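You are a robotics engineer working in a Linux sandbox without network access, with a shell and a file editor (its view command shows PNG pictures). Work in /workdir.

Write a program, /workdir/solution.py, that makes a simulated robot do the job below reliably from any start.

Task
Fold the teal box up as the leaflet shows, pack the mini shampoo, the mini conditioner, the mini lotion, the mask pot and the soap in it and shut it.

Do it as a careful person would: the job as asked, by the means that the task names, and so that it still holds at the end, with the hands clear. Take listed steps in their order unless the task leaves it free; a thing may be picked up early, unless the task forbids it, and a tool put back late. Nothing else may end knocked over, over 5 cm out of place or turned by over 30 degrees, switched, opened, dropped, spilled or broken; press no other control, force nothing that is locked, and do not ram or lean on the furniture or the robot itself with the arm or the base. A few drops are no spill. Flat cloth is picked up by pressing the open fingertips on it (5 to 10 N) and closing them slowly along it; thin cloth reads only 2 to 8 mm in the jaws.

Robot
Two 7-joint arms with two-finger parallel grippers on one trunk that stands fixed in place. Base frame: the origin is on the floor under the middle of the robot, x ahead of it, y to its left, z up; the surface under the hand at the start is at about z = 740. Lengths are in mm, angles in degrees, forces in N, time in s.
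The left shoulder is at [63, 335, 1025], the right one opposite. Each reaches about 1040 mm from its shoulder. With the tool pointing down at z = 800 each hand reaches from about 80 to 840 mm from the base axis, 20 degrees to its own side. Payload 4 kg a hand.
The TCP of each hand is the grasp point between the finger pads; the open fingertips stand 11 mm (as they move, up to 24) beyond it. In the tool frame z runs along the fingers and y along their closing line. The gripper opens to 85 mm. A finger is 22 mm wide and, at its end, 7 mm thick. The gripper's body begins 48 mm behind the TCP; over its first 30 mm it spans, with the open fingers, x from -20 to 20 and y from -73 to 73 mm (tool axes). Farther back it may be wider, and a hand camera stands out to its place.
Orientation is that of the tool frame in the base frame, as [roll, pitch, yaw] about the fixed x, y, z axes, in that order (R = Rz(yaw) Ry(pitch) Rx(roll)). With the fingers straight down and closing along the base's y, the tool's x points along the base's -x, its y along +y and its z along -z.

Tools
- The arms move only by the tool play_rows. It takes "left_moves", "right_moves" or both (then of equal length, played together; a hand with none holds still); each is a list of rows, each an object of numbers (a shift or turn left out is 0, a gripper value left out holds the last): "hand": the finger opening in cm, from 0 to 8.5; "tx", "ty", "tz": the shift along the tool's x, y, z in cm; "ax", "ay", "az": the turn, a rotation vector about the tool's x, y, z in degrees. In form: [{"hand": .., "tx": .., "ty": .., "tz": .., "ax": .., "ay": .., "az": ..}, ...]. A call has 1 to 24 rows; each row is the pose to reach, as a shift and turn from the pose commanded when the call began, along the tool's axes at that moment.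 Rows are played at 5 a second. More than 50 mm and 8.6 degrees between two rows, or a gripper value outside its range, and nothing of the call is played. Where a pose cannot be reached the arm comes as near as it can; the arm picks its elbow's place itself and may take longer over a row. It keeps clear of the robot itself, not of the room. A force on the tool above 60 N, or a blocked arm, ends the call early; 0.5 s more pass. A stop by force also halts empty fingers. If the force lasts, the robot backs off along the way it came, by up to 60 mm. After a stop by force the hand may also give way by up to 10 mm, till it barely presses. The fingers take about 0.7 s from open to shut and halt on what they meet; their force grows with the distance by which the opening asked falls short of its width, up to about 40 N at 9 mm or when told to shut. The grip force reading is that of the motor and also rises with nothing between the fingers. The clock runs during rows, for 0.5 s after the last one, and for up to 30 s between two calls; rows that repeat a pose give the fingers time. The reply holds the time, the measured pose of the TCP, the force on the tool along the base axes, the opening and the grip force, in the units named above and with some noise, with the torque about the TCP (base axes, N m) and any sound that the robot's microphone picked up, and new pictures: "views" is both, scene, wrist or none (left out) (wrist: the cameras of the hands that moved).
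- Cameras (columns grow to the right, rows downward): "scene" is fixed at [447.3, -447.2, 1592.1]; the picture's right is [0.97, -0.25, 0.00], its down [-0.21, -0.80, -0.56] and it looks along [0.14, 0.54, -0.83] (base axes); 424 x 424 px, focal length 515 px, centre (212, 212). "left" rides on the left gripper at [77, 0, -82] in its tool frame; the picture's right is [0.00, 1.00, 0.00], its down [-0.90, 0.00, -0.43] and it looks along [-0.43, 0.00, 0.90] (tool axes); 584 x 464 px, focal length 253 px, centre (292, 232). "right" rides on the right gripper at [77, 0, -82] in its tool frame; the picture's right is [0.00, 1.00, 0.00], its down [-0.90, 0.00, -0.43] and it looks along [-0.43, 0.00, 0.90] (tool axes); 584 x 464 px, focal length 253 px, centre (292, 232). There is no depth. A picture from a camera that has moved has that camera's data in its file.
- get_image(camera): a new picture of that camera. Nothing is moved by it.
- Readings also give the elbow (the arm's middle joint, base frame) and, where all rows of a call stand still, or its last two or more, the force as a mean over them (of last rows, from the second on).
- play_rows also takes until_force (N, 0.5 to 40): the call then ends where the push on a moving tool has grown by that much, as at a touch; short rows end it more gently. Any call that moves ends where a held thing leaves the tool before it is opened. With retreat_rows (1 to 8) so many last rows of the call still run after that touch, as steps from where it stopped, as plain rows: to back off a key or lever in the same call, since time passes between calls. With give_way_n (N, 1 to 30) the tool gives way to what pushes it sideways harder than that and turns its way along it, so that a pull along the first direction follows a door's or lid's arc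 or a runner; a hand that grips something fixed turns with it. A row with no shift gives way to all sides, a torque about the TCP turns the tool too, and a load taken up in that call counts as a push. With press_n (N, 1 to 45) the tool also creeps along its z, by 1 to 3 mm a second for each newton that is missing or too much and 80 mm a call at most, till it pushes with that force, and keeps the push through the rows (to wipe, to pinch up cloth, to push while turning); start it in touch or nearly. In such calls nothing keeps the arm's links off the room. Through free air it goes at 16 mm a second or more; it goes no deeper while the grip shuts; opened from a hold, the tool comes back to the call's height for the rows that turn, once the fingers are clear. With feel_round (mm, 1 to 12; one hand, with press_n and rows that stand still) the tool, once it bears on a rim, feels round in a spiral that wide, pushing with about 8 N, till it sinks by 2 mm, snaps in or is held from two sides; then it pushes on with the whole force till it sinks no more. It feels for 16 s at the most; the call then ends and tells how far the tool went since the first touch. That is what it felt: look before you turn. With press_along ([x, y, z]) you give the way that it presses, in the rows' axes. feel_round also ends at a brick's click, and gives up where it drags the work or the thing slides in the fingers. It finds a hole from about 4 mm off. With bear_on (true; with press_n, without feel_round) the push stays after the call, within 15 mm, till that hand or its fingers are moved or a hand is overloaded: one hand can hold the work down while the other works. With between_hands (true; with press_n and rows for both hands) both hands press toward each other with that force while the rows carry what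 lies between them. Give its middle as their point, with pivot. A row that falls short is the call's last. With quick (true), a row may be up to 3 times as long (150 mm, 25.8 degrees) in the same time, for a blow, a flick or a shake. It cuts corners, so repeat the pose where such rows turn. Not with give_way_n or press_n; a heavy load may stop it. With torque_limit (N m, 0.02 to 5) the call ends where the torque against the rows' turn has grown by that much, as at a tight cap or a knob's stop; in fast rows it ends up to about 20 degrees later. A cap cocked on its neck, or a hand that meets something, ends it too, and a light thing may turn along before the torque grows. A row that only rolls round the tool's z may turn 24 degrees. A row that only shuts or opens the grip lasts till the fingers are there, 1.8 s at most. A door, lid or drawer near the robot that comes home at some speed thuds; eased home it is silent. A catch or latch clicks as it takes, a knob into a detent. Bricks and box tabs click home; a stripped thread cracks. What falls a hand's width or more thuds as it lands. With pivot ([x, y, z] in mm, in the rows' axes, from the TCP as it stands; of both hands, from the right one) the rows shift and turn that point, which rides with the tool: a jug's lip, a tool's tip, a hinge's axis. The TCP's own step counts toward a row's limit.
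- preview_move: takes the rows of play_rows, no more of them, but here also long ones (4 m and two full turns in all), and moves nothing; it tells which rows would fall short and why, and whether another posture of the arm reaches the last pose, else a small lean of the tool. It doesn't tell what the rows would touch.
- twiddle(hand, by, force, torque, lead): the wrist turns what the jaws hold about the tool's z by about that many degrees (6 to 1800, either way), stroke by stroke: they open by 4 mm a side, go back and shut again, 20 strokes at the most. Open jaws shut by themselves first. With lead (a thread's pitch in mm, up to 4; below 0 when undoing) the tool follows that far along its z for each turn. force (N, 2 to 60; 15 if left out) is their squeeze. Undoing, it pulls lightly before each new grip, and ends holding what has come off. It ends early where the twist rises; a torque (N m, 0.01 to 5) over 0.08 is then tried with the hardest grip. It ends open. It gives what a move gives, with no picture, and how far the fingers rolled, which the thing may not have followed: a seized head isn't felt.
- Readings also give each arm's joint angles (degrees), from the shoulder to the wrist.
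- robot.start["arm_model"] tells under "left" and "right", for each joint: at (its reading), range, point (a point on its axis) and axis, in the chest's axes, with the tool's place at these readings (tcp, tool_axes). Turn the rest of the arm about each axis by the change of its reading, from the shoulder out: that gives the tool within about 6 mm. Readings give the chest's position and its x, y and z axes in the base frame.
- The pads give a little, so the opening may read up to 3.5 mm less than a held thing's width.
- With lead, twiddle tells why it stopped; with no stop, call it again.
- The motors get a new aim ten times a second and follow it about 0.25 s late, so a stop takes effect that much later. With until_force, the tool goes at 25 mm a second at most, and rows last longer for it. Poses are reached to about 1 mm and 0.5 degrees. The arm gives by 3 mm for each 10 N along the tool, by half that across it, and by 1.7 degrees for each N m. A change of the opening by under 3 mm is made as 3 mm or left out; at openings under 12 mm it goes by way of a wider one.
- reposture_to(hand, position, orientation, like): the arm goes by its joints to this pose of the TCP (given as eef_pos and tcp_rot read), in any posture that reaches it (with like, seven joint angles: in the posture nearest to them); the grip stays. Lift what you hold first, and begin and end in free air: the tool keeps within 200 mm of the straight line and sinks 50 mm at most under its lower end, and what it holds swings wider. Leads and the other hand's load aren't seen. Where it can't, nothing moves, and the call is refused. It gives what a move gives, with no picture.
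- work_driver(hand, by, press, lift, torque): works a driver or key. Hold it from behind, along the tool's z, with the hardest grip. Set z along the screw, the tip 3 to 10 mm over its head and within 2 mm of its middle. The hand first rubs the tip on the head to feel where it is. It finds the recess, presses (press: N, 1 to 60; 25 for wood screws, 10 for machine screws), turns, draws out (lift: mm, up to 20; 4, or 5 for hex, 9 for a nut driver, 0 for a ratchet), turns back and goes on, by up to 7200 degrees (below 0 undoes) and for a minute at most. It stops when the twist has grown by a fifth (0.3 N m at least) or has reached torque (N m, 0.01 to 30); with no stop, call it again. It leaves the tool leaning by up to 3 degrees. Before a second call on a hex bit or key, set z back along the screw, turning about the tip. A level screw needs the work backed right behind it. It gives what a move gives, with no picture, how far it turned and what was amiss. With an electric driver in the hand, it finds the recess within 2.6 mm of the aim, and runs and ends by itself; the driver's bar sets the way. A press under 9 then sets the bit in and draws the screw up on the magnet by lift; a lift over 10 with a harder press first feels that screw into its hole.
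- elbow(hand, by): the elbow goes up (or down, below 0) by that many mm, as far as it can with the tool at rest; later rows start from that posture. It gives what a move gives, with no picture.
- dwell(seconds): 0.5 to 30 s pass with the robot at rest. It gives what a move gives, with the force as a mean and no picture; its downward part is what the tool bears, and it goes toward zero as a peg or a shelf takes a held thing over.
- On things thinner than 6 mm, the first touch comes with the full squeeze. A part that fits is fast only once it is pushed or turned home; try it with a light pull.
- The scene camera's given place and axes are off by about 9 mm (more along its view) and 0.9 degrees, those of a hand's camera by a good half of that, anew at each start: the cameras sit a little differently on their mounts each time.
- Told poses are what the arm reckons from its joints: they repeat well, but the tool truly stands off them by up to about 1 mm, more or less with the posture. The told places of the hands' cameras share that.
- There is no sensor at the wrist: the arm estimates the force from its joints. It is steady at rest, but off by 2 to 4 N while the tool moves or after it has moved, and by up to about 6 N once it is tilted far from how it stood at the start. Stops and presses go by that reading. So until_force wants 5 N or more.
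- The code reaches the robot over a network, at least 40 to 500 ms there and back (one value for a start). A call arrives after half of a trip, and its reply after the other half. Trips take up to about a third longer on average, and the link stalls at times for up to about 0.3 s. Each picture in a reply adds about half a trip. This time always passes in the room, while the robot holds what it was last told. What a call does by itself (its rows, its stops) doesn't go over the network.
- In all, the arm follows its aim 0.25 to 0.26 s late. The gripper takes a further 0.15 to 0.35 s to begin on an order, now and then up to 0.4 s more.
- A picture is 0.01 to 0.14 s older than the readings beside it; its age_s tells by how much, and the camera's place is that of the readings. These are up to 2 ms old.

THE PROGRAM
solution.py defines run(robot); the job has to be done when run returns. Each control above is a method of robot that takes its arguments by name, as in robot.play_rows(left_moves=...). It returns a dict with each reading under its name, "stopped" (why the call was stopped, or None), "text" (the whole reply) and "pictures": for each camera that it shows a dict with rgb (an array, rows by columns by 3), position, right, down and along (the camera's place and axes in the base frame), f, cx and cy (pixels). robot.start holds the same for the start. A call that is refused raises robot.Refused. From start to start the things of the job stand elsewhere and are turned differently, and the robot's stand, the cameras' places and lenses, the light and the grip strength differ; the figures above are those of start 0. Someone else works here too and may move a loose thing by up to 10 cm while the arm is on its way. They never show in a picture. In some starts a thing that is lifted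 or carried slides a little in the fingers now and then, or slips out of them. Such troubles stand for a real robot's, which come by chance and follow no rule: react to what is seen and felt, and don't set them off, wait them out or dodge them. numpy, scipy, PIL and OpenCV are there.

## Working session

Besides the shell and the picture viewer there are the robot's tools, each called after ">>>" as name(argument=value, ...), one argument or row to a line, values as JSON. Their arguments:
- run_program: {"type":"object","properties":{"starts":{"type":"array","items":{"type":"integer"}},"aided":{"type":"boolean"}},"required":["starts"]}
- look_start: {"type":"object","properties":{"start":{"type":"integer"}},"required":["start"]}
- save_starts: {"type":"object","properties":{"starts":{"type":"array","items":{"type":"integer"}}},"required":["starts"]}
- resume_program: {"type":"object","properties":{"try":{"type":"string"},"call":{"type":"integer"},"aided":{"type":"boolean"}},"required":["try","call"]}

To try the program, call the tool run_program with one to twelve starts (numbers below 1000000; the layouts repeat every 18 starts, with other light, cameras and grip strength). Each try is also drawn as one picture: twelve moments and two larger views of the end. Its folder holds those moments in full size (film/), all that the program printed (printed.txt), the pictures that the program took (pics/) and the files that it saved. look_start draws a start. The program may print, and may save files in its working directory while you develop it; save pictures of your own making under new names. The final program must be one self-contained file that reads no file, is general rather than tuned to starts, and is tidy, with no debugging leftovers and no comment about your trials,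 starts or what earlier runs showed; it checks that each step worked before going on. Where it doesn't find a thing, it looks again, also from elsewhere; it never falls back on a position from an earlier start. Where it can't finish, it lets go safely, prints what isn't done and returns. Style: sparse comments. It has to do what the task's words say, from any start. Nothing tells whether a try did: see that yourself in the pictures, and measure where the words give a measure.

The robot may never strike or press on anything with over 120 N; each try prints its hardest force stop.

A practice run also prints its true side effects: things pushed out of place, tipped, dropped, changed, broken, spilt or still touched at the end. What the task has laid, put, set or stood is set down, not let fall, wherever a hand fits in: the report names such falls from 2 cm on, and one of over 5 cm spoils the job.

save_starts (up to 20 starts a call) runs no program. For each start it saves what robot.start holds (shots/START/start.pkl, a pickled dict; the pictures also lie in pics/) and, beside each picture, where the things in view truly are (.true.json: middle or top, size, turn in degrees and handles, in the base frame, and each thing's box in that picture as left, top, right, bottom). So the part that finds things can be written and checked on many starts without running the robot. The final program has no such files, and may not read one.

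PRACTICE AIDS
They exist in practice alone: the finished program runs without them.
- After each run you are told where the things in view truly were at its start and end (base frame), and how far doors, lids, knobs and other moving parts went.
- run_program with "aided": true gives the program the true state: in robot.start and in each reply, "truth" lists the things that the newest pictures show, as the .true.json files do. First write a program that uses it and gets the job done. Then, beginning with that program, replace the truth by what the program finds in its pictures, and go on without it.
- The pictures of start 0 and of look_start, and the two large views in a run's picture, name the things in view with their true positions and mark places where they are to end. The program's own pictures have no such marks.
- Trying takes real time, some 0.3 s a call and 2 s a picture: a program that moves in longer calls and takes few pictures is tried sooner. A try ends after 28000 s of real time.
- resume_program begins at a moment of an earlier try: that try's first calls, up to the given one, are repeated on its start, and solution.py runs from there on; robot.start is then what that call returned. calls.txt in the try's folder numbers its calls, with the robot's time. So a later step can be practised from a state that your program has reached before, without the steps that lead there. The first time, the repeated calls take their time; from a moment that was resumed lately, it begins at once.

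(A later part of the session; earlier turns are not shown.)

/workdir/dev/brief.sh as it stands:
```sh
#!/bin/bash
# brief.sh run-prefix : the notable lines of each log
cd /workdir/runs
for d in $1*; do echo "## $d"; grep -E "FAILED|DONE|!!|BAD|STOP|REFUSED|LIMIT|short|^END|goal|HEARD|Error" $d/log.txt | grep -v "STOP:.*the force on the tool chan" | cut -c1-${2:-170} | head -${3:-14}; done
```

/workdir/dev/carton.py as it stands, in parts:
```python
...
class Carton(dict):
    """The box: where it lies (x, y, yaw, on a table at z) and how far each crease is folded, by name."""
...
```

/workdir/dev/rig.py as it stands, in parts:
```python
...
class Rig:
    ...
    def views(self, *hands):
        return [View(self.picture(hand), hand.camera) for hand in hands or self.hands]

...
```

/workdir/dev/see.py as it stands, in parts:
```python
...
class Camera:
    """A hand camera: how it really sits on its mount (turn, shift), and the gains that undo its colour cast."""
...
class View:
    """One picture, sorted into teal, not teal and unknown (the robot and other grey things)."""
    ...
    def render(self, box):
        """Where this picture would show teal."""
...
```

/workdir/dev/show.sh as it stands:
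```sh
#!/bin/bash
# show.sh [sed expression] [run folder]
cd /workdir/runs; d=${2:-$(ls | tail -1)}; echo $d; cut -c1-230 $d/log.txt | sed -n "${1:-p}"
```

```bash
cd /workdir/dev; ./brief.sh 057
```

```text
## 057_start10
   box (371,102,171) edge 179.0 goal (384,65,180)
44 t90 clear_way>pick:1249 R(23,383,35)g60 LIMIT3 
45 t94 pick>touch:212 R(24,383,8)g60 LIMIT3 
46 t96 clear_way>pick:1251 R(23,383,5)g40 LIMIT3 
47 t97 clear_way>put_aside:1278 R(24,383,35)g40 LIMIT3 soap(286,-272,780,0)
168 t323 ears>fold_ear:918 L(169,-81,10) LIMIT3 r(-0,22,8)F(0,1,41) 
242 t475 press>bear:222 R(72,-70,58)F(1,1,4) STOP:stopped in row 2 (left hand): the held thing left the tool; the comman wt=62 iw=111
249 t486 attempt>roll:1017 L(-61,-74,6)g14 r(73,-70,54)F(1,2,44) HEARD:click, click wt=93 iw=88
271 t518 attempt>lid_flaps:1052 l(-0,175,8)F(1,0,41) R(140,320,121) LIMIT3 
279 t528 fold_flap>prise:870 l(-1,176,9)F(-5,-1,44) R(170,203,12) LIMIT3 
280 t530 fold_flap>prise:871 l(-1,176,9)F(-6,-1,44) R(164,204,0)F(6,-0,9) LIMIT3 
281 t532 fold_flap>prise:873 l(-1,176,9)F(-6,-1,44) R(159,204,0)F(23,-6,10) LIMIT3 
283 t537 fold_flap>prise:876 l(-3,177,8)F(-6,0,42) R(168,203,29) LIMIT3 rlw=26
291 t550 fold_flap>bend:885 l(-0,176,8)F(-1,-1,41) R(173,218,31) LIMIT3  right hand out of reach, approached as far as the arm can: row 7 (row 7: joint 4, 7 at its end (1
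## 057_start11
   box (548,81,54) edge 327.0 goal (456,-65,0)
256 t433 attempt>roll:1010 l(0,22,8)F(2,1,34) R(60,-61,35)g37 STOP:stopped in row 3 (right hand): the held thing left the tool; the comma fw=88 wt=6 iw=122
273 t456 attempt>roll:1016 l(-71,-70,55)F(-1,2,44) R(60,-73,6)g10 HEARD:click, click wt=80 iw=100
378 t615 back_wall>travel:201 L(-112,221,130)g30 LIMIT6 r(25,22,8)F(-1,-3,42) 
382 t627 attempt>back_wall:1074 L(-112,93,100) LIMIT6 r(25,22,8)F(-0,-3,42) bw=71
424 t704 approach>travel:201 L(302,492,214)g70 LIMIT3  left hand out of reach, approached as far as the arm can: row 17 (row 17: joint 4 at its end (1 is at the shou
475 t782 approach>travel:201 L(28,591,101)g70 LIMIT6 
477 t784 pick>travel:201 L(28,590,100)g63 LIMIT6 
478 t785 pack>pick:1249 L(29,590,34)g63 LIMIT6 
479 t787 pick>touch:212 L(29,590,7)g63 LIMIT6 
480 t789 pack>pick:1251 L(29,590,4)g43 LIMIT6 
481 t790 pack>stow:1428 L(29,589,41)g43 LIMIT6 pot(475,525,788,0)
555 t914 shut>tuck:1500 R(-0,-65,61)g44 STOP:stopped in row 4 (right hand): the held thing left the tool; the comma lf=91 y=-87 conditioner(490,-48,753,2)
===== DONE 562 927.5
## 057_start14
   box (646,69,167) edge 379.0 goal (508,65,180)
   140 SEE BAD 27/56 0.3s err(1,2,-0) rbe=-12/-43 ls=84/84 lbe=-8/-11 lfe=-32/-11 
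   !! Lost the box does not look as expected
321 t609 press>bear:217 R(72,-71,59) STOP:stopped in row 3 (left hand): the held thing left the tool; the comman 
329 t621 attempt>roll:1017 L(-61,-73,7)g14 r(71,-69,54)F(2,2,44) HEARD:click, click wt=92 iw=89
   !! Trouble the right lid wing does not stay up
===== FAILED 382   File "solution.py", line 1053, in lid_flaps
END fw=89 wt=91 iw=88 rs=90 rbe=85 rfe=90 rlw=8 ls=90 lbe=85 lfe=90 x=496 y=47 yaw=-177 z=740
## 057_start5
   box (478,-3,203) edge 227.0 goal (452,65,180)
   126 SEE BAD 24/45 0.1s err(-7,3,0) ls=28/41 
   !! Lost the box does not look as expected
   171 SEE BAD 9/14 0.4s err(2,-1,1) ls=83/84 lbe=-4/-12 lfe=-11/-12 
   !! Lost the box does not look as expected
   206 SEE BAD 8/14 0.2s err(2,-0,2) ls=85/83 
   !! Lost the box does not look as expected
   242 SEE BAD 8/15 0.2s err(3,-0,2) ls=85/83 
   !! Lost the box does not look as expected
===== FAILED 242   File "solution.py", line 900, in fold_flap
END rs=94 rbe=-42 rfe=-42 ls=83 lbe=-12 lfe=-12 x=447 y=54 yaw=-180 z=740
```

View /workdir/runs/057_start11/film.png

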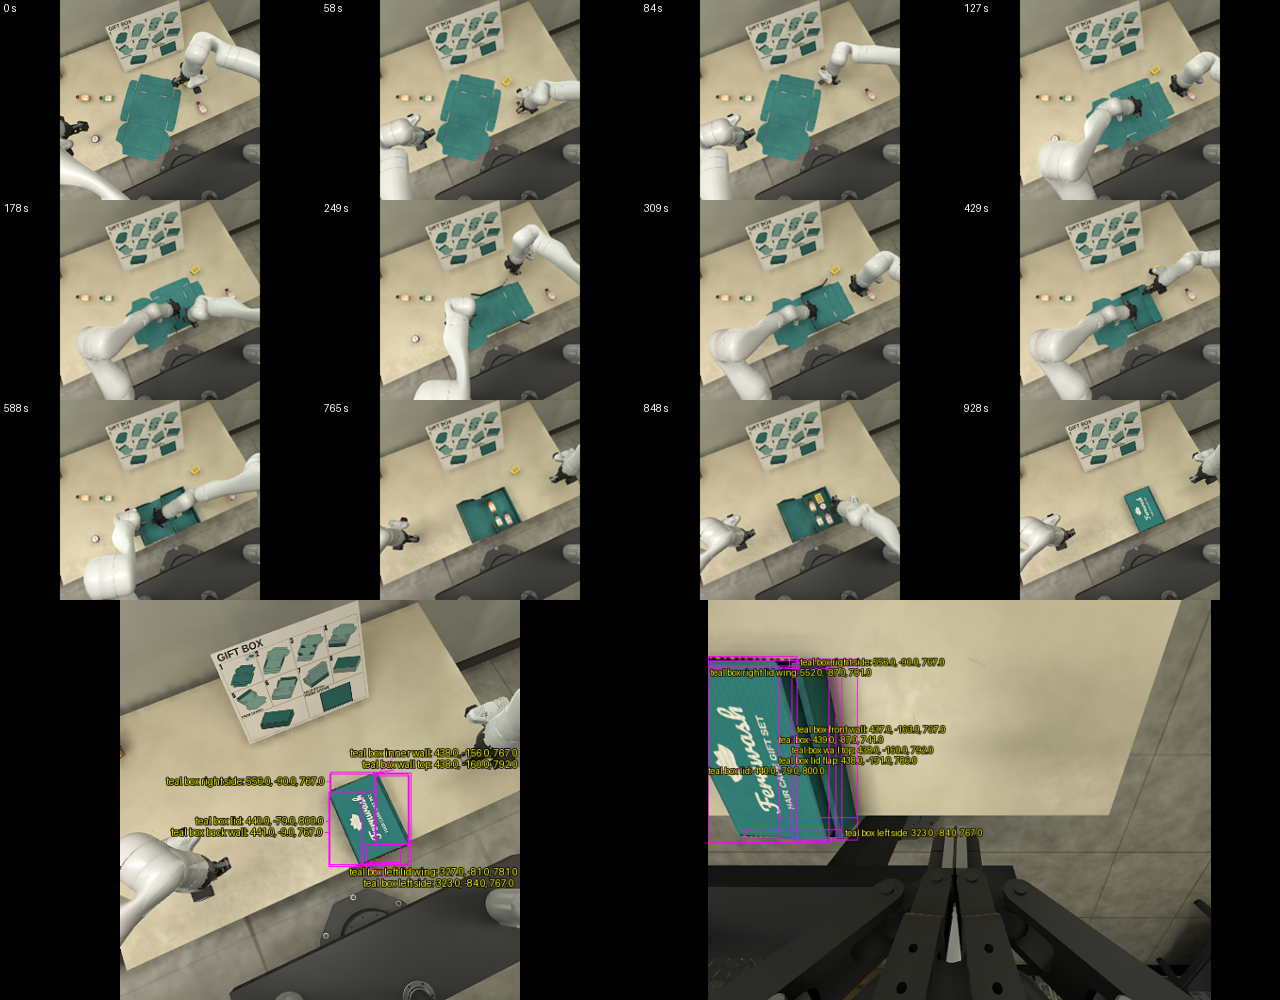

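```bash
cd /workdir/dev; ./show.sh p 057_start14 | sed -n '/===== lid_flaps/,$p' | cut -c1-170
```

```text
===== lid_flaps after call 336
337 t635 withdraw>travel:201 R(-0,330,130) 
338 t638 hold>travel:201 L(-1,175,75) 
   340 SEE ok 143/175 0.1s err(0,1,-0)  
341 t640 hold>settle:164 L(-0,175,21) 
342 t642 hold>press:851 L(-0,174,8)F(3,-1,5) 
343 t643 press>bear:217 L(-1,175,8)F(11,-11,39) 
344 t644 press>bear:222 L(-1,175,8)F(6,-2,37) 
345 t646 press>bear:222 L(-1,175,8)F(4,-1,40) 
346 t647 press>bear:222 L(-1,175,8)F(2,0,40) 
347 t649 attempt>lid_flaps:1052 l(-1,175,8)F(2,0,40) R(139,320,120) 
348 t651 inspect>travel:201 l(-1,175,8)F(2,0,40) R(139,205,120) 
   349 SEE ok 58/64 0.1s err(0,-1,-0)  
350 t653 fold_flap>bear:217 L(-1,173,8)F(3,-1,45) 
351 t654 fold_flap>bear:222 L(-1,173,8)F(-2,1,42) 
352 t655 fold_flap>bear:222 L(-1,173,8)F(-4,1,43) 
353 t657 fold_flap>bear:222 L(-0,173,8)F(-4,-1,44) 
354 t658 fold_flap>prise:870 l(-1,173,8)F(-4,-1,44) R(170,204,12) 
355 t660 fold_flap>prise:871 l(-1,173,8)F(-4,-0,44) R(165,203,-3) 
356 t662 fold_flap>prise:873 l(-1,173,8)F(-6,1,44) R(164,204,-3)F(24,-0,6) y=47
357 t665 fold_flap>prise:875 l(-3,173,8)F(-9,-0,44) R(103,204,30) rlw=8 x=497 yaw=-177
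358 t667 fold_flap>prise:876 l(-3,173,8)F(-9,-0,44) R(145,204,30) 
359 t669 inspect>travel:201 l(-3,173,8)F(-8,-0,44) R(140,206,120) 
   360 SEE ok 58/64 0.1s err(-1,0,-0) rlw=14/8 
361 t671 fold_flap>bear:217 L(-1,173,8)F(-9,1,40) 
362 t672 fold_flap>bear:222 L(-1,173,8)F(-5,-1,42) 
363 t674 fold_flap>bear:222 L(-1,173,8)F(-4,-0,40) 
364 t675 fold_flap>bear:222 L(-1,173,8)F(-1,-2,42) 
365 t677 fold_flap>bend:885 l(-1,173,8)F(-1,-2,42) R(177,218,4) 
366 t682 fold_flap>bend:886 l(-1,173,8)F(-1,-2,42) R(89,218,12) 
367 t686 fold_flap>bend:887 l(-1,173,8)F(-1,-2,42) 
368 t689 fold_flap>bend:888 l(-1,173,8)F(-1,-2,42) R(148,217,24) 
369 t691 inspect>travel:201 l(-1,173,8)F(-1,-2,42) R(140,206,120) 
   370 SEE ok 58/62 0.2s err(-0,0,-1) rlw=8/8 
371 t694 fold_flap>bend:885 l(-0,173,8)F(-1,-3,42) R(177,219,4) 
372 t699 fold_flap>bend:886 l(-0,173,8)F(-1,-2,42) R(87,219,10) 
373 t703 fold_flap>bend:887 l(-0,173,8)F(-1,-2,42) 
374 t706 fold_flap>bend:888 l(-0,173,8)F(-1,-2,42) R(145,218,24) 
375 t707 inspect>travel:201 l(-0,173,8)F(-1,-2,41) R(140,206,120) 
   376 SEE ok 57/62 0.3s err(1,0,-1) rlw=8/8 
377 t710 fold_flap>bend:885 l(-1,173,8)F(-1,-2,42) R(177,219,4) 
378 t716 fold_flap>bend:886 l(-1,173,8)F(-1,-2,42) R(85,219,8) 
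379 t719 fold_flap>bend:887 l(-1,173,8)F(-1,-2,42) 
380 t722 fold_flap>bend:888 l(-1,173,8)F(-1,-2,42) R(144,218,25) 
381 t724 inspect>travel:201 l(-0,173,8)F(-1,-1,41) R(140,206,120) 
   382 SEE ok 57/63 0.2s err(1,0,-1) rlw=8/8 
   !! Trouble the right lid wing does not stay up
===== FAILED 382   File "solution.py", line 1053, in lid_flaps
    self.fold_flap(hand, f"{SIDE_NAME[s]} lid wing", (s * 140, 205, 120), 160, 87, (0, 15))
    ~~~~~~~~~~~~~~^^^^^^^^^^^^^^^^^^^^^^^^^^^^^^^^^^^^^^^^^^^^^^^^^^^^^^^^^^^^^^^^^^^^^^^^^
  File "solution.py", line 907, in fold_flap
    for attempt in tries(3, lambda: box[name] >= least, f"the {name} does not stay up"):
                   ~~~~~^^^^^^^^^^^^^^^^^^^^^^^^^^^^^^^^^^^^^^^^^^^^^^^^^^^^^^^^^^^^^^^
  File "solution.py", line 757, in tries
    raise Trouble(complaint)
<run_path>.Trouble: the right lid wing does not stay up

END fw=89 wt=91 iw=88 rs=90 rbe=85 rfe=90 rlw=8 ls=90 lbe=85 lfe=90 x=496 y=47 yaw=-177 z=740
```

```bash
cd /workdir/dev; for s in 11 14 10 5; do echo "# $s"; ./show.sh p 057_start$s | grep -E -A3 "prise:873" | grep -E "prise:87[35]" | sed -E 's/fold_flap>//' | cut -c1-150; done; ./show.sh p 057_start11 | sed -n '/===== shut/,$p' | cut -c1-190
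```

```text
# 11
92 t146 prise:873 l(2,2,8)F(8,-0,42) R(-177,-0,-3)F(-23,2,2) 
93 t150 prise:875 l(3,1,8)F(9,-1,42) R(-145,-1,42)F(-12,-6,16) ls=64 x=461
126 t202 prise:873 l(-1,1,8)F(-5,2,45) R(170,0,3)F(22,1,-0) rs=3
127 t205 prise:875 l(-1,1,8)F(-6,2,45) R(130,0,50)F(7,-4,14) rs=78
302 t493 prise:873 L(-160,203,-2)F(-23,-3,4) r(0,175,9)F(6,-2,43) 
303 t496 prise:875 L(-131,204,36)F(-13,1,16) r(2,175,9)F(8,-1,43) llw=68
327 t531 prise:873 L(157,203,3)F(20,-3,1) r(-1,176,9)F(-4,-3,45) rlw=5
328 t534 prise:875 L(112,203,39)F(2,2,12) r(-2,176,9)F(-4,-3,45) rlw=97
350 t569 prise:873 L(-0,318,-0)F(-1,22,6) r(0,175,9)F(-1,-9,45) 
351 t573 prise:875 L(-0,291,39)F(-4,12,17) r(0,175,9)F(-0,-9,45) lf=69
# 14
95 t160 prise:873 L(172,-2,-3)F(24,-0,8) r(-0,1,9)F(-6,2,42) 
96 t164 prise:875 L(142,-2,42)F(11,-3,17) r(-0,1,8)F(-7,1,42) rs=65 x=510
126 t221 prise:873 L(-168,-2,4)F(-21,2,3) r(2,0,8)F(6,4,44) ls=4 x=507
127 t225 prise:875 L(-121,-1,50)F(-4,-2,19) r(3,0,8)F(6,3,44) ls=86
356 t662 prise:873 l(-1,173,8)F(-6,1,44) R(164,204,-3)F(24,-0,6) y=47
357 t665 prise:875 l(-3,173,8)F(-9,-0,44) R(103,204,30) rlw=8 x=497 yaw=-177
# 10
80 t153 prise:873 L(171,-0,0)F(24,3,11) r(-2,1,9)F(-5,-1,42) 
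81 t157 prise:875 L(147,-1,42)F(18,0,15) r(-3,1,8)F(-4,-2,43) rs=56 x=386 yaw=180
104 t199 prise:873 L(-171,0,2)F(-21,1,-0) r(-1,1,8)F(6,-0,44) ls=2
105 t202 prise:875 L(-131,0,49)F(-9,-1,17) r(-1,1,8)F(6,-1,43) ls=78
281 t532 prise:873 l(-1,176,9)F(-6,-1,44) R(159,204,0)F(23,-6,10) LIMIT3 
282 t536 prise:875 l(-3,177,8)F(-7,0,42) R(137,207,35)F(19,3,19) rlw=56
# 5
90 t137 prise:873 L(171,1,1)F(23,2,11) r(-2,2,9)F(-5,1,43) 
91 t141 prise:875 L(150,0,41)F(19,1,14) r(-3,1,9)F(-5,1,43) rs=54
121 t191 prise:873 L(-171,1,4)F(-21,2,-0) r(-2,0,9)F(6,2,45) ls=4
122 t194 prise:875 L(-125,1,50)F(-4,-3,18) r(-2,0,9)F(6,2,44) ls=86
===== shut after call 510
511 t841 rest>travel:201 L(-6,405,220) 
512 t844 rest>travel:201 R(-1,-275,221) 
   514 SEE ok 152/180 0.2s err(-0,4,0)  
515 t847 press_wall>travel:201 R(-0,-71,82) 
516 t848 press_wall>press:851 R(-0,-71,60) 
517 t850 press>bear:217 R(-0,-70,55)F(-5,-3,19) 
518 t851 press>bear:222 R(-0,-70,55)F(-2,-4,17) 
519 t852 press>bear:217 R(-0,-70,54)F(-6,-6,31) 
520 t853 press>bear:222 R(-0,-70,54)F(-3,-7,32) 
521 t854 press>bear:217 R(-0,-70,54)F(-6,-8,44) 
522 t856 press>bear:222 R(-0,-70,54)F(-4,-7,45) wt=90
523 t856 press>bear:222 R(-0,-70,54)F(-2,-6,44) 
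524 t858 shut>let_go:859 R(-8,-72,68) x=438 shampoo(393,-34,753,2) conditioner(489,-34,753,2) lotion(380,-90,753,2) pot(453,-90,754,0) soap(507,-92,753,0)
525 t859 inspect>travel:201 R(1,-109,151) 
526 t860 travel>settle:164 R(0,-111,150) 
   528 SEE ok 128/149 0.2s err(-0,3,-0)  
529 t864 swing_lid>travel:201 R(-0,-94,26)F(-1,-3,-6) 
530 t865 shut>swing_lid:1470 R(0,-84,26)F(1,-4,-7) 
531 t870 push_lid>travel:201 L(-1,315,36) r(-0,-84,25)F(2,-5,-6) 
532 t875 swing_lid>push_lid:1104 L(0,116,143) r(-0,-84,25)F(2,-5,-6) l=4
533 t878 swing_lid>push_lid:1104 L(0,13,87)F(2,4,4) r(0,-85,25)F(2,-7,-6) bw=90 l=64 rbe=90 y=-73
534 t880 shut>swing_lid:1474 R(-1,-124,26)F(1,-3,-8) 
535 t883 shut>tuck:1481 R(-0,-131,124)g42 lbe=90
536 t884 shut>tuck:1482 R(-0,-48,119)g42 
537 t885 shut>tuck:1483 R(-0,-52,102)g42 
538 t886 shut>tuck:1486 L(0,21,94) 
539 t888 shut>tuck:1487 L(-0,113,37) 
540 t889 shut>tuck:1488 L(-0,87,37) 
541 t891 shut>tuck:1491 R(-0,-51,97)g42 l=68 lf=64
542 t892 shut>tuck:1491 R(-0,-51,92)g42 bw=87 l=74
543 t892 shut>tuck:1491 R(-0,-49,88)g42 l=76 lf=68 y=-71
544 t893 shut>tuck:1491 R(0,-47,86)F(1,-4,-1)g43 lf=78
545 t894 shut>tuck:1491 R(0,-44,84)F(1,-6,-0)g43 lf=87 lotion(380,-87,753,2)
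546 t895 shut>tuck:1491 R(0,-45,80)F(-0,-6,5)g43 
547 t896 shut>tuck:1491 R(1,-46,78)F(0,-6,12)g44 
548 t898 shut>tuck:1491 R(1,-45,80)F(-3,-4,23)g44 
549 t900 shut>tuck:1495 R(1,-43,81)F(-4,-3,20)g44 
550 t901 shut>tuck:1495 R(1,-42,82)F(-4,-2,18)g44 
551 t903 shut>tuck:1495 R(1,-41,84)F(-4,0,16)g44 
552 t906 shut>tuck:1496 R(1,-67,54)F(1,-5,8)g45 wt=91 iw=88 l=86 lf=95 x=440 y=-89 shampoo(394,-51,753,2) conditioner(490,-51,753,2) lotion(381,-107,753,2) pot(455,-107,754,0) soap(508,-109,
553 t911 shut>tuck:1497 r(1,-67,53)F(-1,-5,8)g44 lf=93
554 t912 shut>tuck:1498 L(-0,116,37) r(1,-67,53)F(-1,-5,8)g44 
555 t914 shut>tuck:1500 R(-0,-65,61)g44 STOP:stopped in row 4 (right hand): the held thing left the tool; the comma lf=91 y=-87 conditioner(490,-48,753,2)
556 t916 shut>tuck:1501 R(-0,-124,121)g42 
557 t919 withdraw>travel:201 R(1,-190,200) ls=90
558 t923 rest>travel:201 L(-7,408,221) 
   560 SEE ok 127/196 0.4s err(0,4,-0) bw=87/87 l=86/87 lf=59/91 
561 t924 rest>travel:201 L(-11,423,220) 
562 t928 rest>travel:201 R(7,-256,220) 
===== DONE 562 927.5
END fw=89 wt=91 iw=88 bw=87 l=87 lf=91 rs=90 rbe=89 rfe=90 rlw=88 ls=90 lbe=89 lfe=90 llw=90 x=439 y=-87 z=740
```

```bash
cd /workdir/dev; ./show.sh p 057_start10 | sed -n '/^283/,$p' | cut -c1-330; ./show.sh p 057_start5 | sed -n '/^11[2-9]/,/^175/p' | cut -c1-150
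```

```text
283 t537 fold_flap>prise:876 l(-3,177,8)F(-6,0,42) R(168,203,29) LIMIT3 rlw=26
284 t540 inspect>travel:201 l(-3,177,8)F(-7,0,42) R(141,204,121) 
285 t541 travel>settle:164 l(-3,177,8)F(-7,0,42) R(140,205,119) 
   286 SEE ok 65/66 0.1s err(0,2,0) rlw=24/26 
287 t543 fold_flap>bear:217 L(-0,176,9)F(-7,1,38) 
288 t544 fold_flap>bear:222 L(-0,176,9)F(-4,-1,42) 
289 t546 fold_flap>bear:222 L(-0,176,9)F(-2,0,40) 
290 t547 fold_flap>bear:222 L(-0,176,8)F(-1,-1,41) 
291 t550 fold_flap>bend:885 l(-0,176,8)F(-1,-1,41) R(173,218,31) LIMIT3  right hand out of reach, approached as far as the arm can: row 7 (row 7: joint 4, 7 at its end (1 is at the sh
292 t555 fold_flap>bend:886 l(-0,176,8)F(-1,-1,41) R(88,218,39) 
293 t559 fold_flap>bend:887 l(-0,176,8)F(-1,-1,41) 
294 t562 fold_flap>bend:888 l(-0,176,8)F(-1,-1,41) R(147,217,51) 
295 t563 inspect>travel:201 l(-0,176,8)F(-0,-0,41) R(140,205,120) 
   296 SEE ok 64/65 0.2s err(-1,1,0) rlw=24/26 
297 t567 fold_flap>bend:885 l(-1,176,8)F(-0,-1,41) R(172,217,24) LIMIT6  right hand out of reach, approached as far as the arm can: row 7 (row 7: joint 4, 7 at its end (1 is at the sh
298 t571 fold_flap>bend:886 l(-1,176,8)F(-0,-0,41) R(85,217,30) 
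299 t575 fold_flap>bend:887 l(-1,176,8)F(-0,-0,41) 
300 t578 fold_flap>bend:888 l(-1,176,9)F(-0,-1,41) R(144,217,44) 
301 t580 inspect>travel:201 l(-1,176,8)F(-0,-1,41) R(140,204,119) 
302 t581 travel>settle:164 l(-1,176,8)F(-0,-0,41) R(140,206,120) 
   303 SEE ok 62/64 0.2s err(-0,2,0) rlw=24/26 
304 t584 fold_flap>bend:885 l(-0,176,9)F(-0,-0,42) R(173,218,24) LIMIT6  right hand out of reach, approached as far as the arm can: row 7 (row 7: joint 4, 7 at its end (1 is at the sh
305 t589 fold_flap>bend:886 l(-0,176,8)F(-0,-0,41) R(84,218,28) 
306 t592 fold_flap>bend:887 l(-0,176,8)F(-0,-1,41) 
307 t596 fold_flap>bend:888 l(-0,176,8)F(0,-1,41) R(143,218,44) 
308 t597 inspect>travel:201 l(-0,176,8)F(-0,-1,41) R(140,205,120) 
   309 SEE ok 63/64 0.2s err(-0,2,0) rlw=24/26 
   !! Trouble the right lid wing does not stay up
===== FAILED 309   File "solution.py", line 1053, in lid_flaps
    self.fold_flap(hand, f"{SIDE_NAME[s]} lid wing", (s * 140, 205, 120), 160, 87, (0, 15))
    ~~~~~~~~~~~~~~^^^^^^^^^^^^^^^^^^^^^^^^^^^^^^^^^^^^^^^^^^^^^^^^^^^^^^^^^^^^^^^^^^^^^^^^^
  File "solution.py", line 907, in fold_flap
    for attempt in tries(3, lambda: box[name] >= least, f"the {name} does not stay up"):
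                   ~~~~~^^^^^^^^^^^^^^^^^^^^^^^^^^^^^^^^^^^^^^^^^^^^^^^^^^^^^^^^^^^^^^^
  File "solution.py", line 757, in tries
    raise Trouble(complaint)
<run_path>.Trouble: the right lid wing does not stay up

END fw=90 wt=92 iw=87 rs=90 rbe=89 rfe=90 rlw=26 ls=90 lbe=85 lfe=90 x=380 y=54 yaw=-179 z=740
112 t181 inspect>travel:201 L(-149,-0,119) r(-0,1,9)F(-1,2,40) 
113 t182 travel>settle:164 L(-150,-0,120) r(-0,1,9)F(-1,2,39) 
   114 SEE ok 45/45 0.1s err(0,1,0)  
115 t183 fold_flap>bear:217 R(-2,0,9)F(0,3,44) 
116 t184 fold_flap>bear:222 R(-2,0,9)F(3,3,44) 
117 t185 fold_flap>bear:222 R(-2,0,9)F(4,3,44) 
118 t186 fold_flap>bear:222 R(-2,0,9)F(5,2,45) 
119 t188 fold_flap>prise:870 L(-183,1,12) r(-2,0,9)F(5,2,44) 
120 t189 fold_flap>prise:871 L(-175,1,1)F(-3,-1,4) r(-2,0,9)F(5,2,44) 
121 t191 fold_flap>prise:873 L(-171,1,4)F(-21,2,-0) r(-2,0,9)F(6,2,45) ls=4
122 t194 fold_flap>prise:875 L(-125,1,50)F(-4,-3,18) r(-2,0,9)F(6,2,44) ls=86
123 t196 fold_flap>prise:876 L(-159,1,37) r(-2,0,9)F(6,2,44) ls=41
124 t198 inspect>travel:201 L(-151,-0,119) r(-2,0,9)F(6,2,45) 
125 t199 travel>settle:164 L(-150,0,121) r(-2,0,9)F(6,2,44) 
   126 SEE BAD 24/45 0.1s err(-7,3,0) ls=28/41 
   !! Lost the box does not look as expected
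127 t200 retire>let_go:859 R(2,5,16)F(-0,1,-5) x=452 y=60
128 t204 rest>travel:201 L(13,-275,220) 
129 t208 rest>travel:201 R(15,405,221) 
130 t209 travel>settle:164 R(16,405,219) 
131 t210 find_box>together:1136 L(-18,-224,326) R(-14,355,325) 
134 t213 find_box>together:1136 L(-17,-224,326) R(-14,355,325) 
137 t216 find_box>together:1136 L(-18,-225,326) R(-14,356,325) 
140 t220 find_box>together:1136 L(-18,-225,326) R(-14,356,325) 
143 t223 rest>travel:201 L(13,-275,220) 
144 t225 rest>travel:201 R(17,404,220) 
   144 SEE ok 852/897 2.8s err(1,-0,1) rs=94/94 rbe=-41/-42 rfe=-43/-42 ls=38/41 
145 t233 withdraw>travel:201 L(1,-190,130) 
146 t237 hold>travel:201 R(0,-1,76) 
147 t237 travel>settle:164 R(-0,0,75) 
   149 SEE ok 181/234 0.1s err(2,1,1)  
150 t239 hold>settle:164 R(0,0,23) 
151 t240 hold>press:851 R(0,-0,9) 
152 t242 press>bear:217 R(0,-0,8)F(8,13,41) 
153 t243 press>bear:222 R(0,-0,9)F(5,4,40) 
154 t244 press>bear:222 R(0,-0,9)F(3,3,42) 
155 t245 press>bear:222 R(0,-0,9)F(2,1,41) 
156 t246 attempt>sides:930 L(151,-130,120) r(0,-0,9)F(2,1,41) 
157 t248 inspect>travel:201 L(151,0,120) r(0,-0,9)F(2,1,41) 
   158 SEE ok 81/91 0.2s err(2,2,1) rs=92/94 
159 t250 fold_flap>bear:217 R(-0,1,9)F(1,1,39) 
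160 t251 attempt>sides:932 L(151,-130,121) r(-0,1,9)F(0,1,40) 
161 t254 attempt>sides:930 L(-149,-130,119) r(-0,1,9)F(2,1,41) 
162 t255 inspect>travel:201 L(-150,0,121) r(-0,1,9)F(2,1,40) 
163 t256 travel>settle:164 L(-150,0,120) r(-0,1,9)F(2,1,41) 
   164 SEE ok 29/41 0.2s err(0,1,1) ls=40/41 
165 t258 fold_flap>bear:217 R(-2,0,9)F(1,1,41) 
166 t260 fold_flap>bend:885 L(-179,-19,16) r(-2,0,9)F(1,2,41) 
167 t264 fold_flap>bend:886 L(-94,-20,22)F(-12,-1,13) r(-2,0,9)F(1,1,41) ls=144 lbe=-18 lfe=-18
168 t267 fold_flap>bend:887 l(-93,-20,20)F(-11,-2,11) r(-2,0,9)F(1,2,41) ls=147 lbe=-30 lfe=-30
169 t270 fold_flap>bend:888 L(-152,-20,31) r(-2,0,9)F(1,1,41) ls=84 lbe=-12 lfe=-12
170 t272 inspect>travel:201 L(-150,1,120) r(-2,0,9)F(2,1,41) 
   171 SEE BAD 9/14 0.4s err(2,-1,1) ls=83/84 lbe=-4/-12 lfe=-11/-12 
   !! Lost the box does not look as expected
172 t273 retire>let_go:859 R(3,6,19)F(2,1,-4) x=450 y=56
173 t276 rest>travel:201 L(10,-278,218) 
174 t277 travel>settle:164 L(10,-280,220) 
175 t281 rest>travel:201 R(17,401,220) 
```

```bash
cd /workdir/dev; for s in 11 14; do ./show.sh p 057_start$s | grep -E "^=====| [xy]=-?[0-9]+| yaw=" | sed -E 's/ t[0-9]+ / /; s/ [lr]\([^)]*\)F\([^)]*\)//; s/(shampoo|conditioner|lotion|pot|soap)\([^)]*\)//g; s/ (bw|l|lf|wt|iw|fw|[lr][a-z]+)=-?[0-9]+//g' | cut -c1-110; done
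```

```text
===== survey after call 0
1 attempt>survey:1155 L(470,422,335) R(469,-106,335) x=548 y=80 yaw=54 z=740
===== make_room after call 26
59 make_room>slide:1357 L(107,221,3)F(-3,10,22) R(-219,-123,3)F(4,-4,13) x=516 y=11 yaw=31
60 make_room>slide:1357 L(109,95,3)F(2,9,16) R(-349,-42,3)F(4,-5,19) x=470 y=-63 yaw=3
61 make_room>slide:1357 L(108,93,151) R(-355,-37,150) x=467
69 make_room>slide:1357 L(74,280,151) R(-107,-155,150) x=457 y=-68 yaw=0
===== sides after call 71
93 fold_flap>prise:875 R(-145,-1,42)F(-12,-6,16) x=461
149 sides>let_go:859 L(-4,6,21) x=457
===== back_ears after call 149
===== front_ears after call 179
===== inner_wall after call 210
===== front_wall after call 229
===== roll after call 244
258 attempt>roll:1010 R(61,-65,15)F(0,1,6)g26 x=455
260 roll>let_go:859 L(-6,25,24) y=-70
277 roll>let_go:859 L(-76,-60,61) x=449 y=-61
===== lid_flaps after call 282
364 lid_flaps>let_go:859 R(-7,170,17)F(1,-3,-4) x=446 y=-64
===== back_wall after call 364
397 back_wall>let_go:859 R(20,20,22)F(2,-2,-4) x=444 y=-66
===== pack after call 400
488 stow>set_down:1266 L(12,-22,9)g52 y=-69   
507 stow>set_down:1266 R(70,-23,9)g49 y=-71 
===== shut after call 510
524 shut>let_go:859 R(-8,-72,68) x=438     
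533 swing_lid>push_lid:1104 L(0,13,87)F(2,4,4) y=-73
543 shut>tuck:1491 R(-0,-49,88)g42 y=-71
552 shut>tuck:1496 R(1,-67,54)F(1,-5,8)g45 x=440 y=-89     
555 shut>tuck:1500 R(-0,-65,61)g44 STOP:stopped in row 4 (right hand): the held thing left the tool; the comma
===== DONE 562 927.5
END x=439 y=-87 z=740
===== survey after call 0
1 attempt>survey:1155 L(470,243,335) R(470,-185,336) x=645 y=68 yaw=167 z=740
===== make_room after call 26
59 make_room>slide:1357 L(205,-118,3)F(-4,-3,17) R(-22,299,3)F(-6,2,10) x=554 yaw=175
60 make_room>slide:1357 L(256,-100,149) R(4,302,151) x=515 y=66 yaw=178
70 make_room>slide:1357 L(-66,-159,151) R(70,299,149) x=508 y=63 yaw=-179
===== sides after call 72
96 fold_flap>prise:875 L(142,-2,42)F(11,-3,17) x=510
126 fold_flap>prise:873 L(-168,-2,4)F(-21,2,3) x=507
141 retire>let_go:859 R(8,6,16) x=502 y=60
193 sides>let_go:859 R(6,6,15) x=498 y=56
===== back_ears after call 193
208 ears>fold_ear:919 R(81,35,9) x=500
225 back_ears>let_go:859 L(4,-23,22) x=497
===== front_ears after call 225
===== inner_wall after call 253
265 inspect>travel:201 L(40,-150,120) y=58
270 inner_wall>curl:957 L(-1,-137,48)F(5,-2,22) y=56
===== front_wall after call 280
===== roll after call 296
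313 attempt>roll:1012 L(-62,-69,14)F(4,6,10)g18 y=58
322 press>bear:222 R(71,-72,58)F(4,5,20) x=499
332 roll>let_go:859 R(76,-59,60) x=495 y=49
===== lid_flaps after call 336
356 fold_flap>prise:873 R(164,204,-3)F(24,-0,6) y=47
357 fold_flap>prise:875 R(103,204,30) x=497 yaw=-177
===== FAILED 382   File "solution.py", line 1053, in lid_flaps
END x=496 y=47 yaw=-177 z=740
```

```bash
cd /workdir/dev; cat > replay.py <<'EOF'
from off import *
def load(path):
    S=pickle.load(open(path,'rb')); views=[]
    for p,cv in S['pics']:
        cam=Camera.__new__(Camera); vars(cam).update(cv)
        views.append(View({**p,'rgb':cv2.imdecode(p['rgb'],1)},cam))
    return S,views
def draw(view,*boxes):
    im=np.clip(view.rgb*200,0,255).astype(np.uint8); im[np.isnan(view.teal),2]=150
    for box,col in zip(boxes,((255,0,0),(255,255,0))):
        r=(view.render(box)>0.5).astype(np.uint8)
        im[cv2.morphologyEx(r,cv2.MORPH_GRADIENT,np.ones((2,2),np.uint8))>0]=col
    return im
if __name__=='__main__':
    ims=[]
    for a in sys.argv[1:]:
        run,n=a.split(':'); S,views=load(glob.glob('/workdir/runs/%s/looks/%04d_*.pkl'%(run,int(n)))[0])
        ims+=[draw(v,Carton(S['true'] or S['box'])) for v in views[:2]]
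    while len(ims)%min(3,len(ims)): ims.append(ims[0]*0)
    n=min(3,len(ims)); cv2.imwrite('/workdir/pics/v.png',np.vstack([np.hstack(ims[k:k+n]) for k in range(0,len(ims),n)])[...,::-1])
EOF
python3 replay.py 057_start5:126 057_start5:171 057_start14:140; ls ../runs/057*/looks | wc -l
```

```text
174
```

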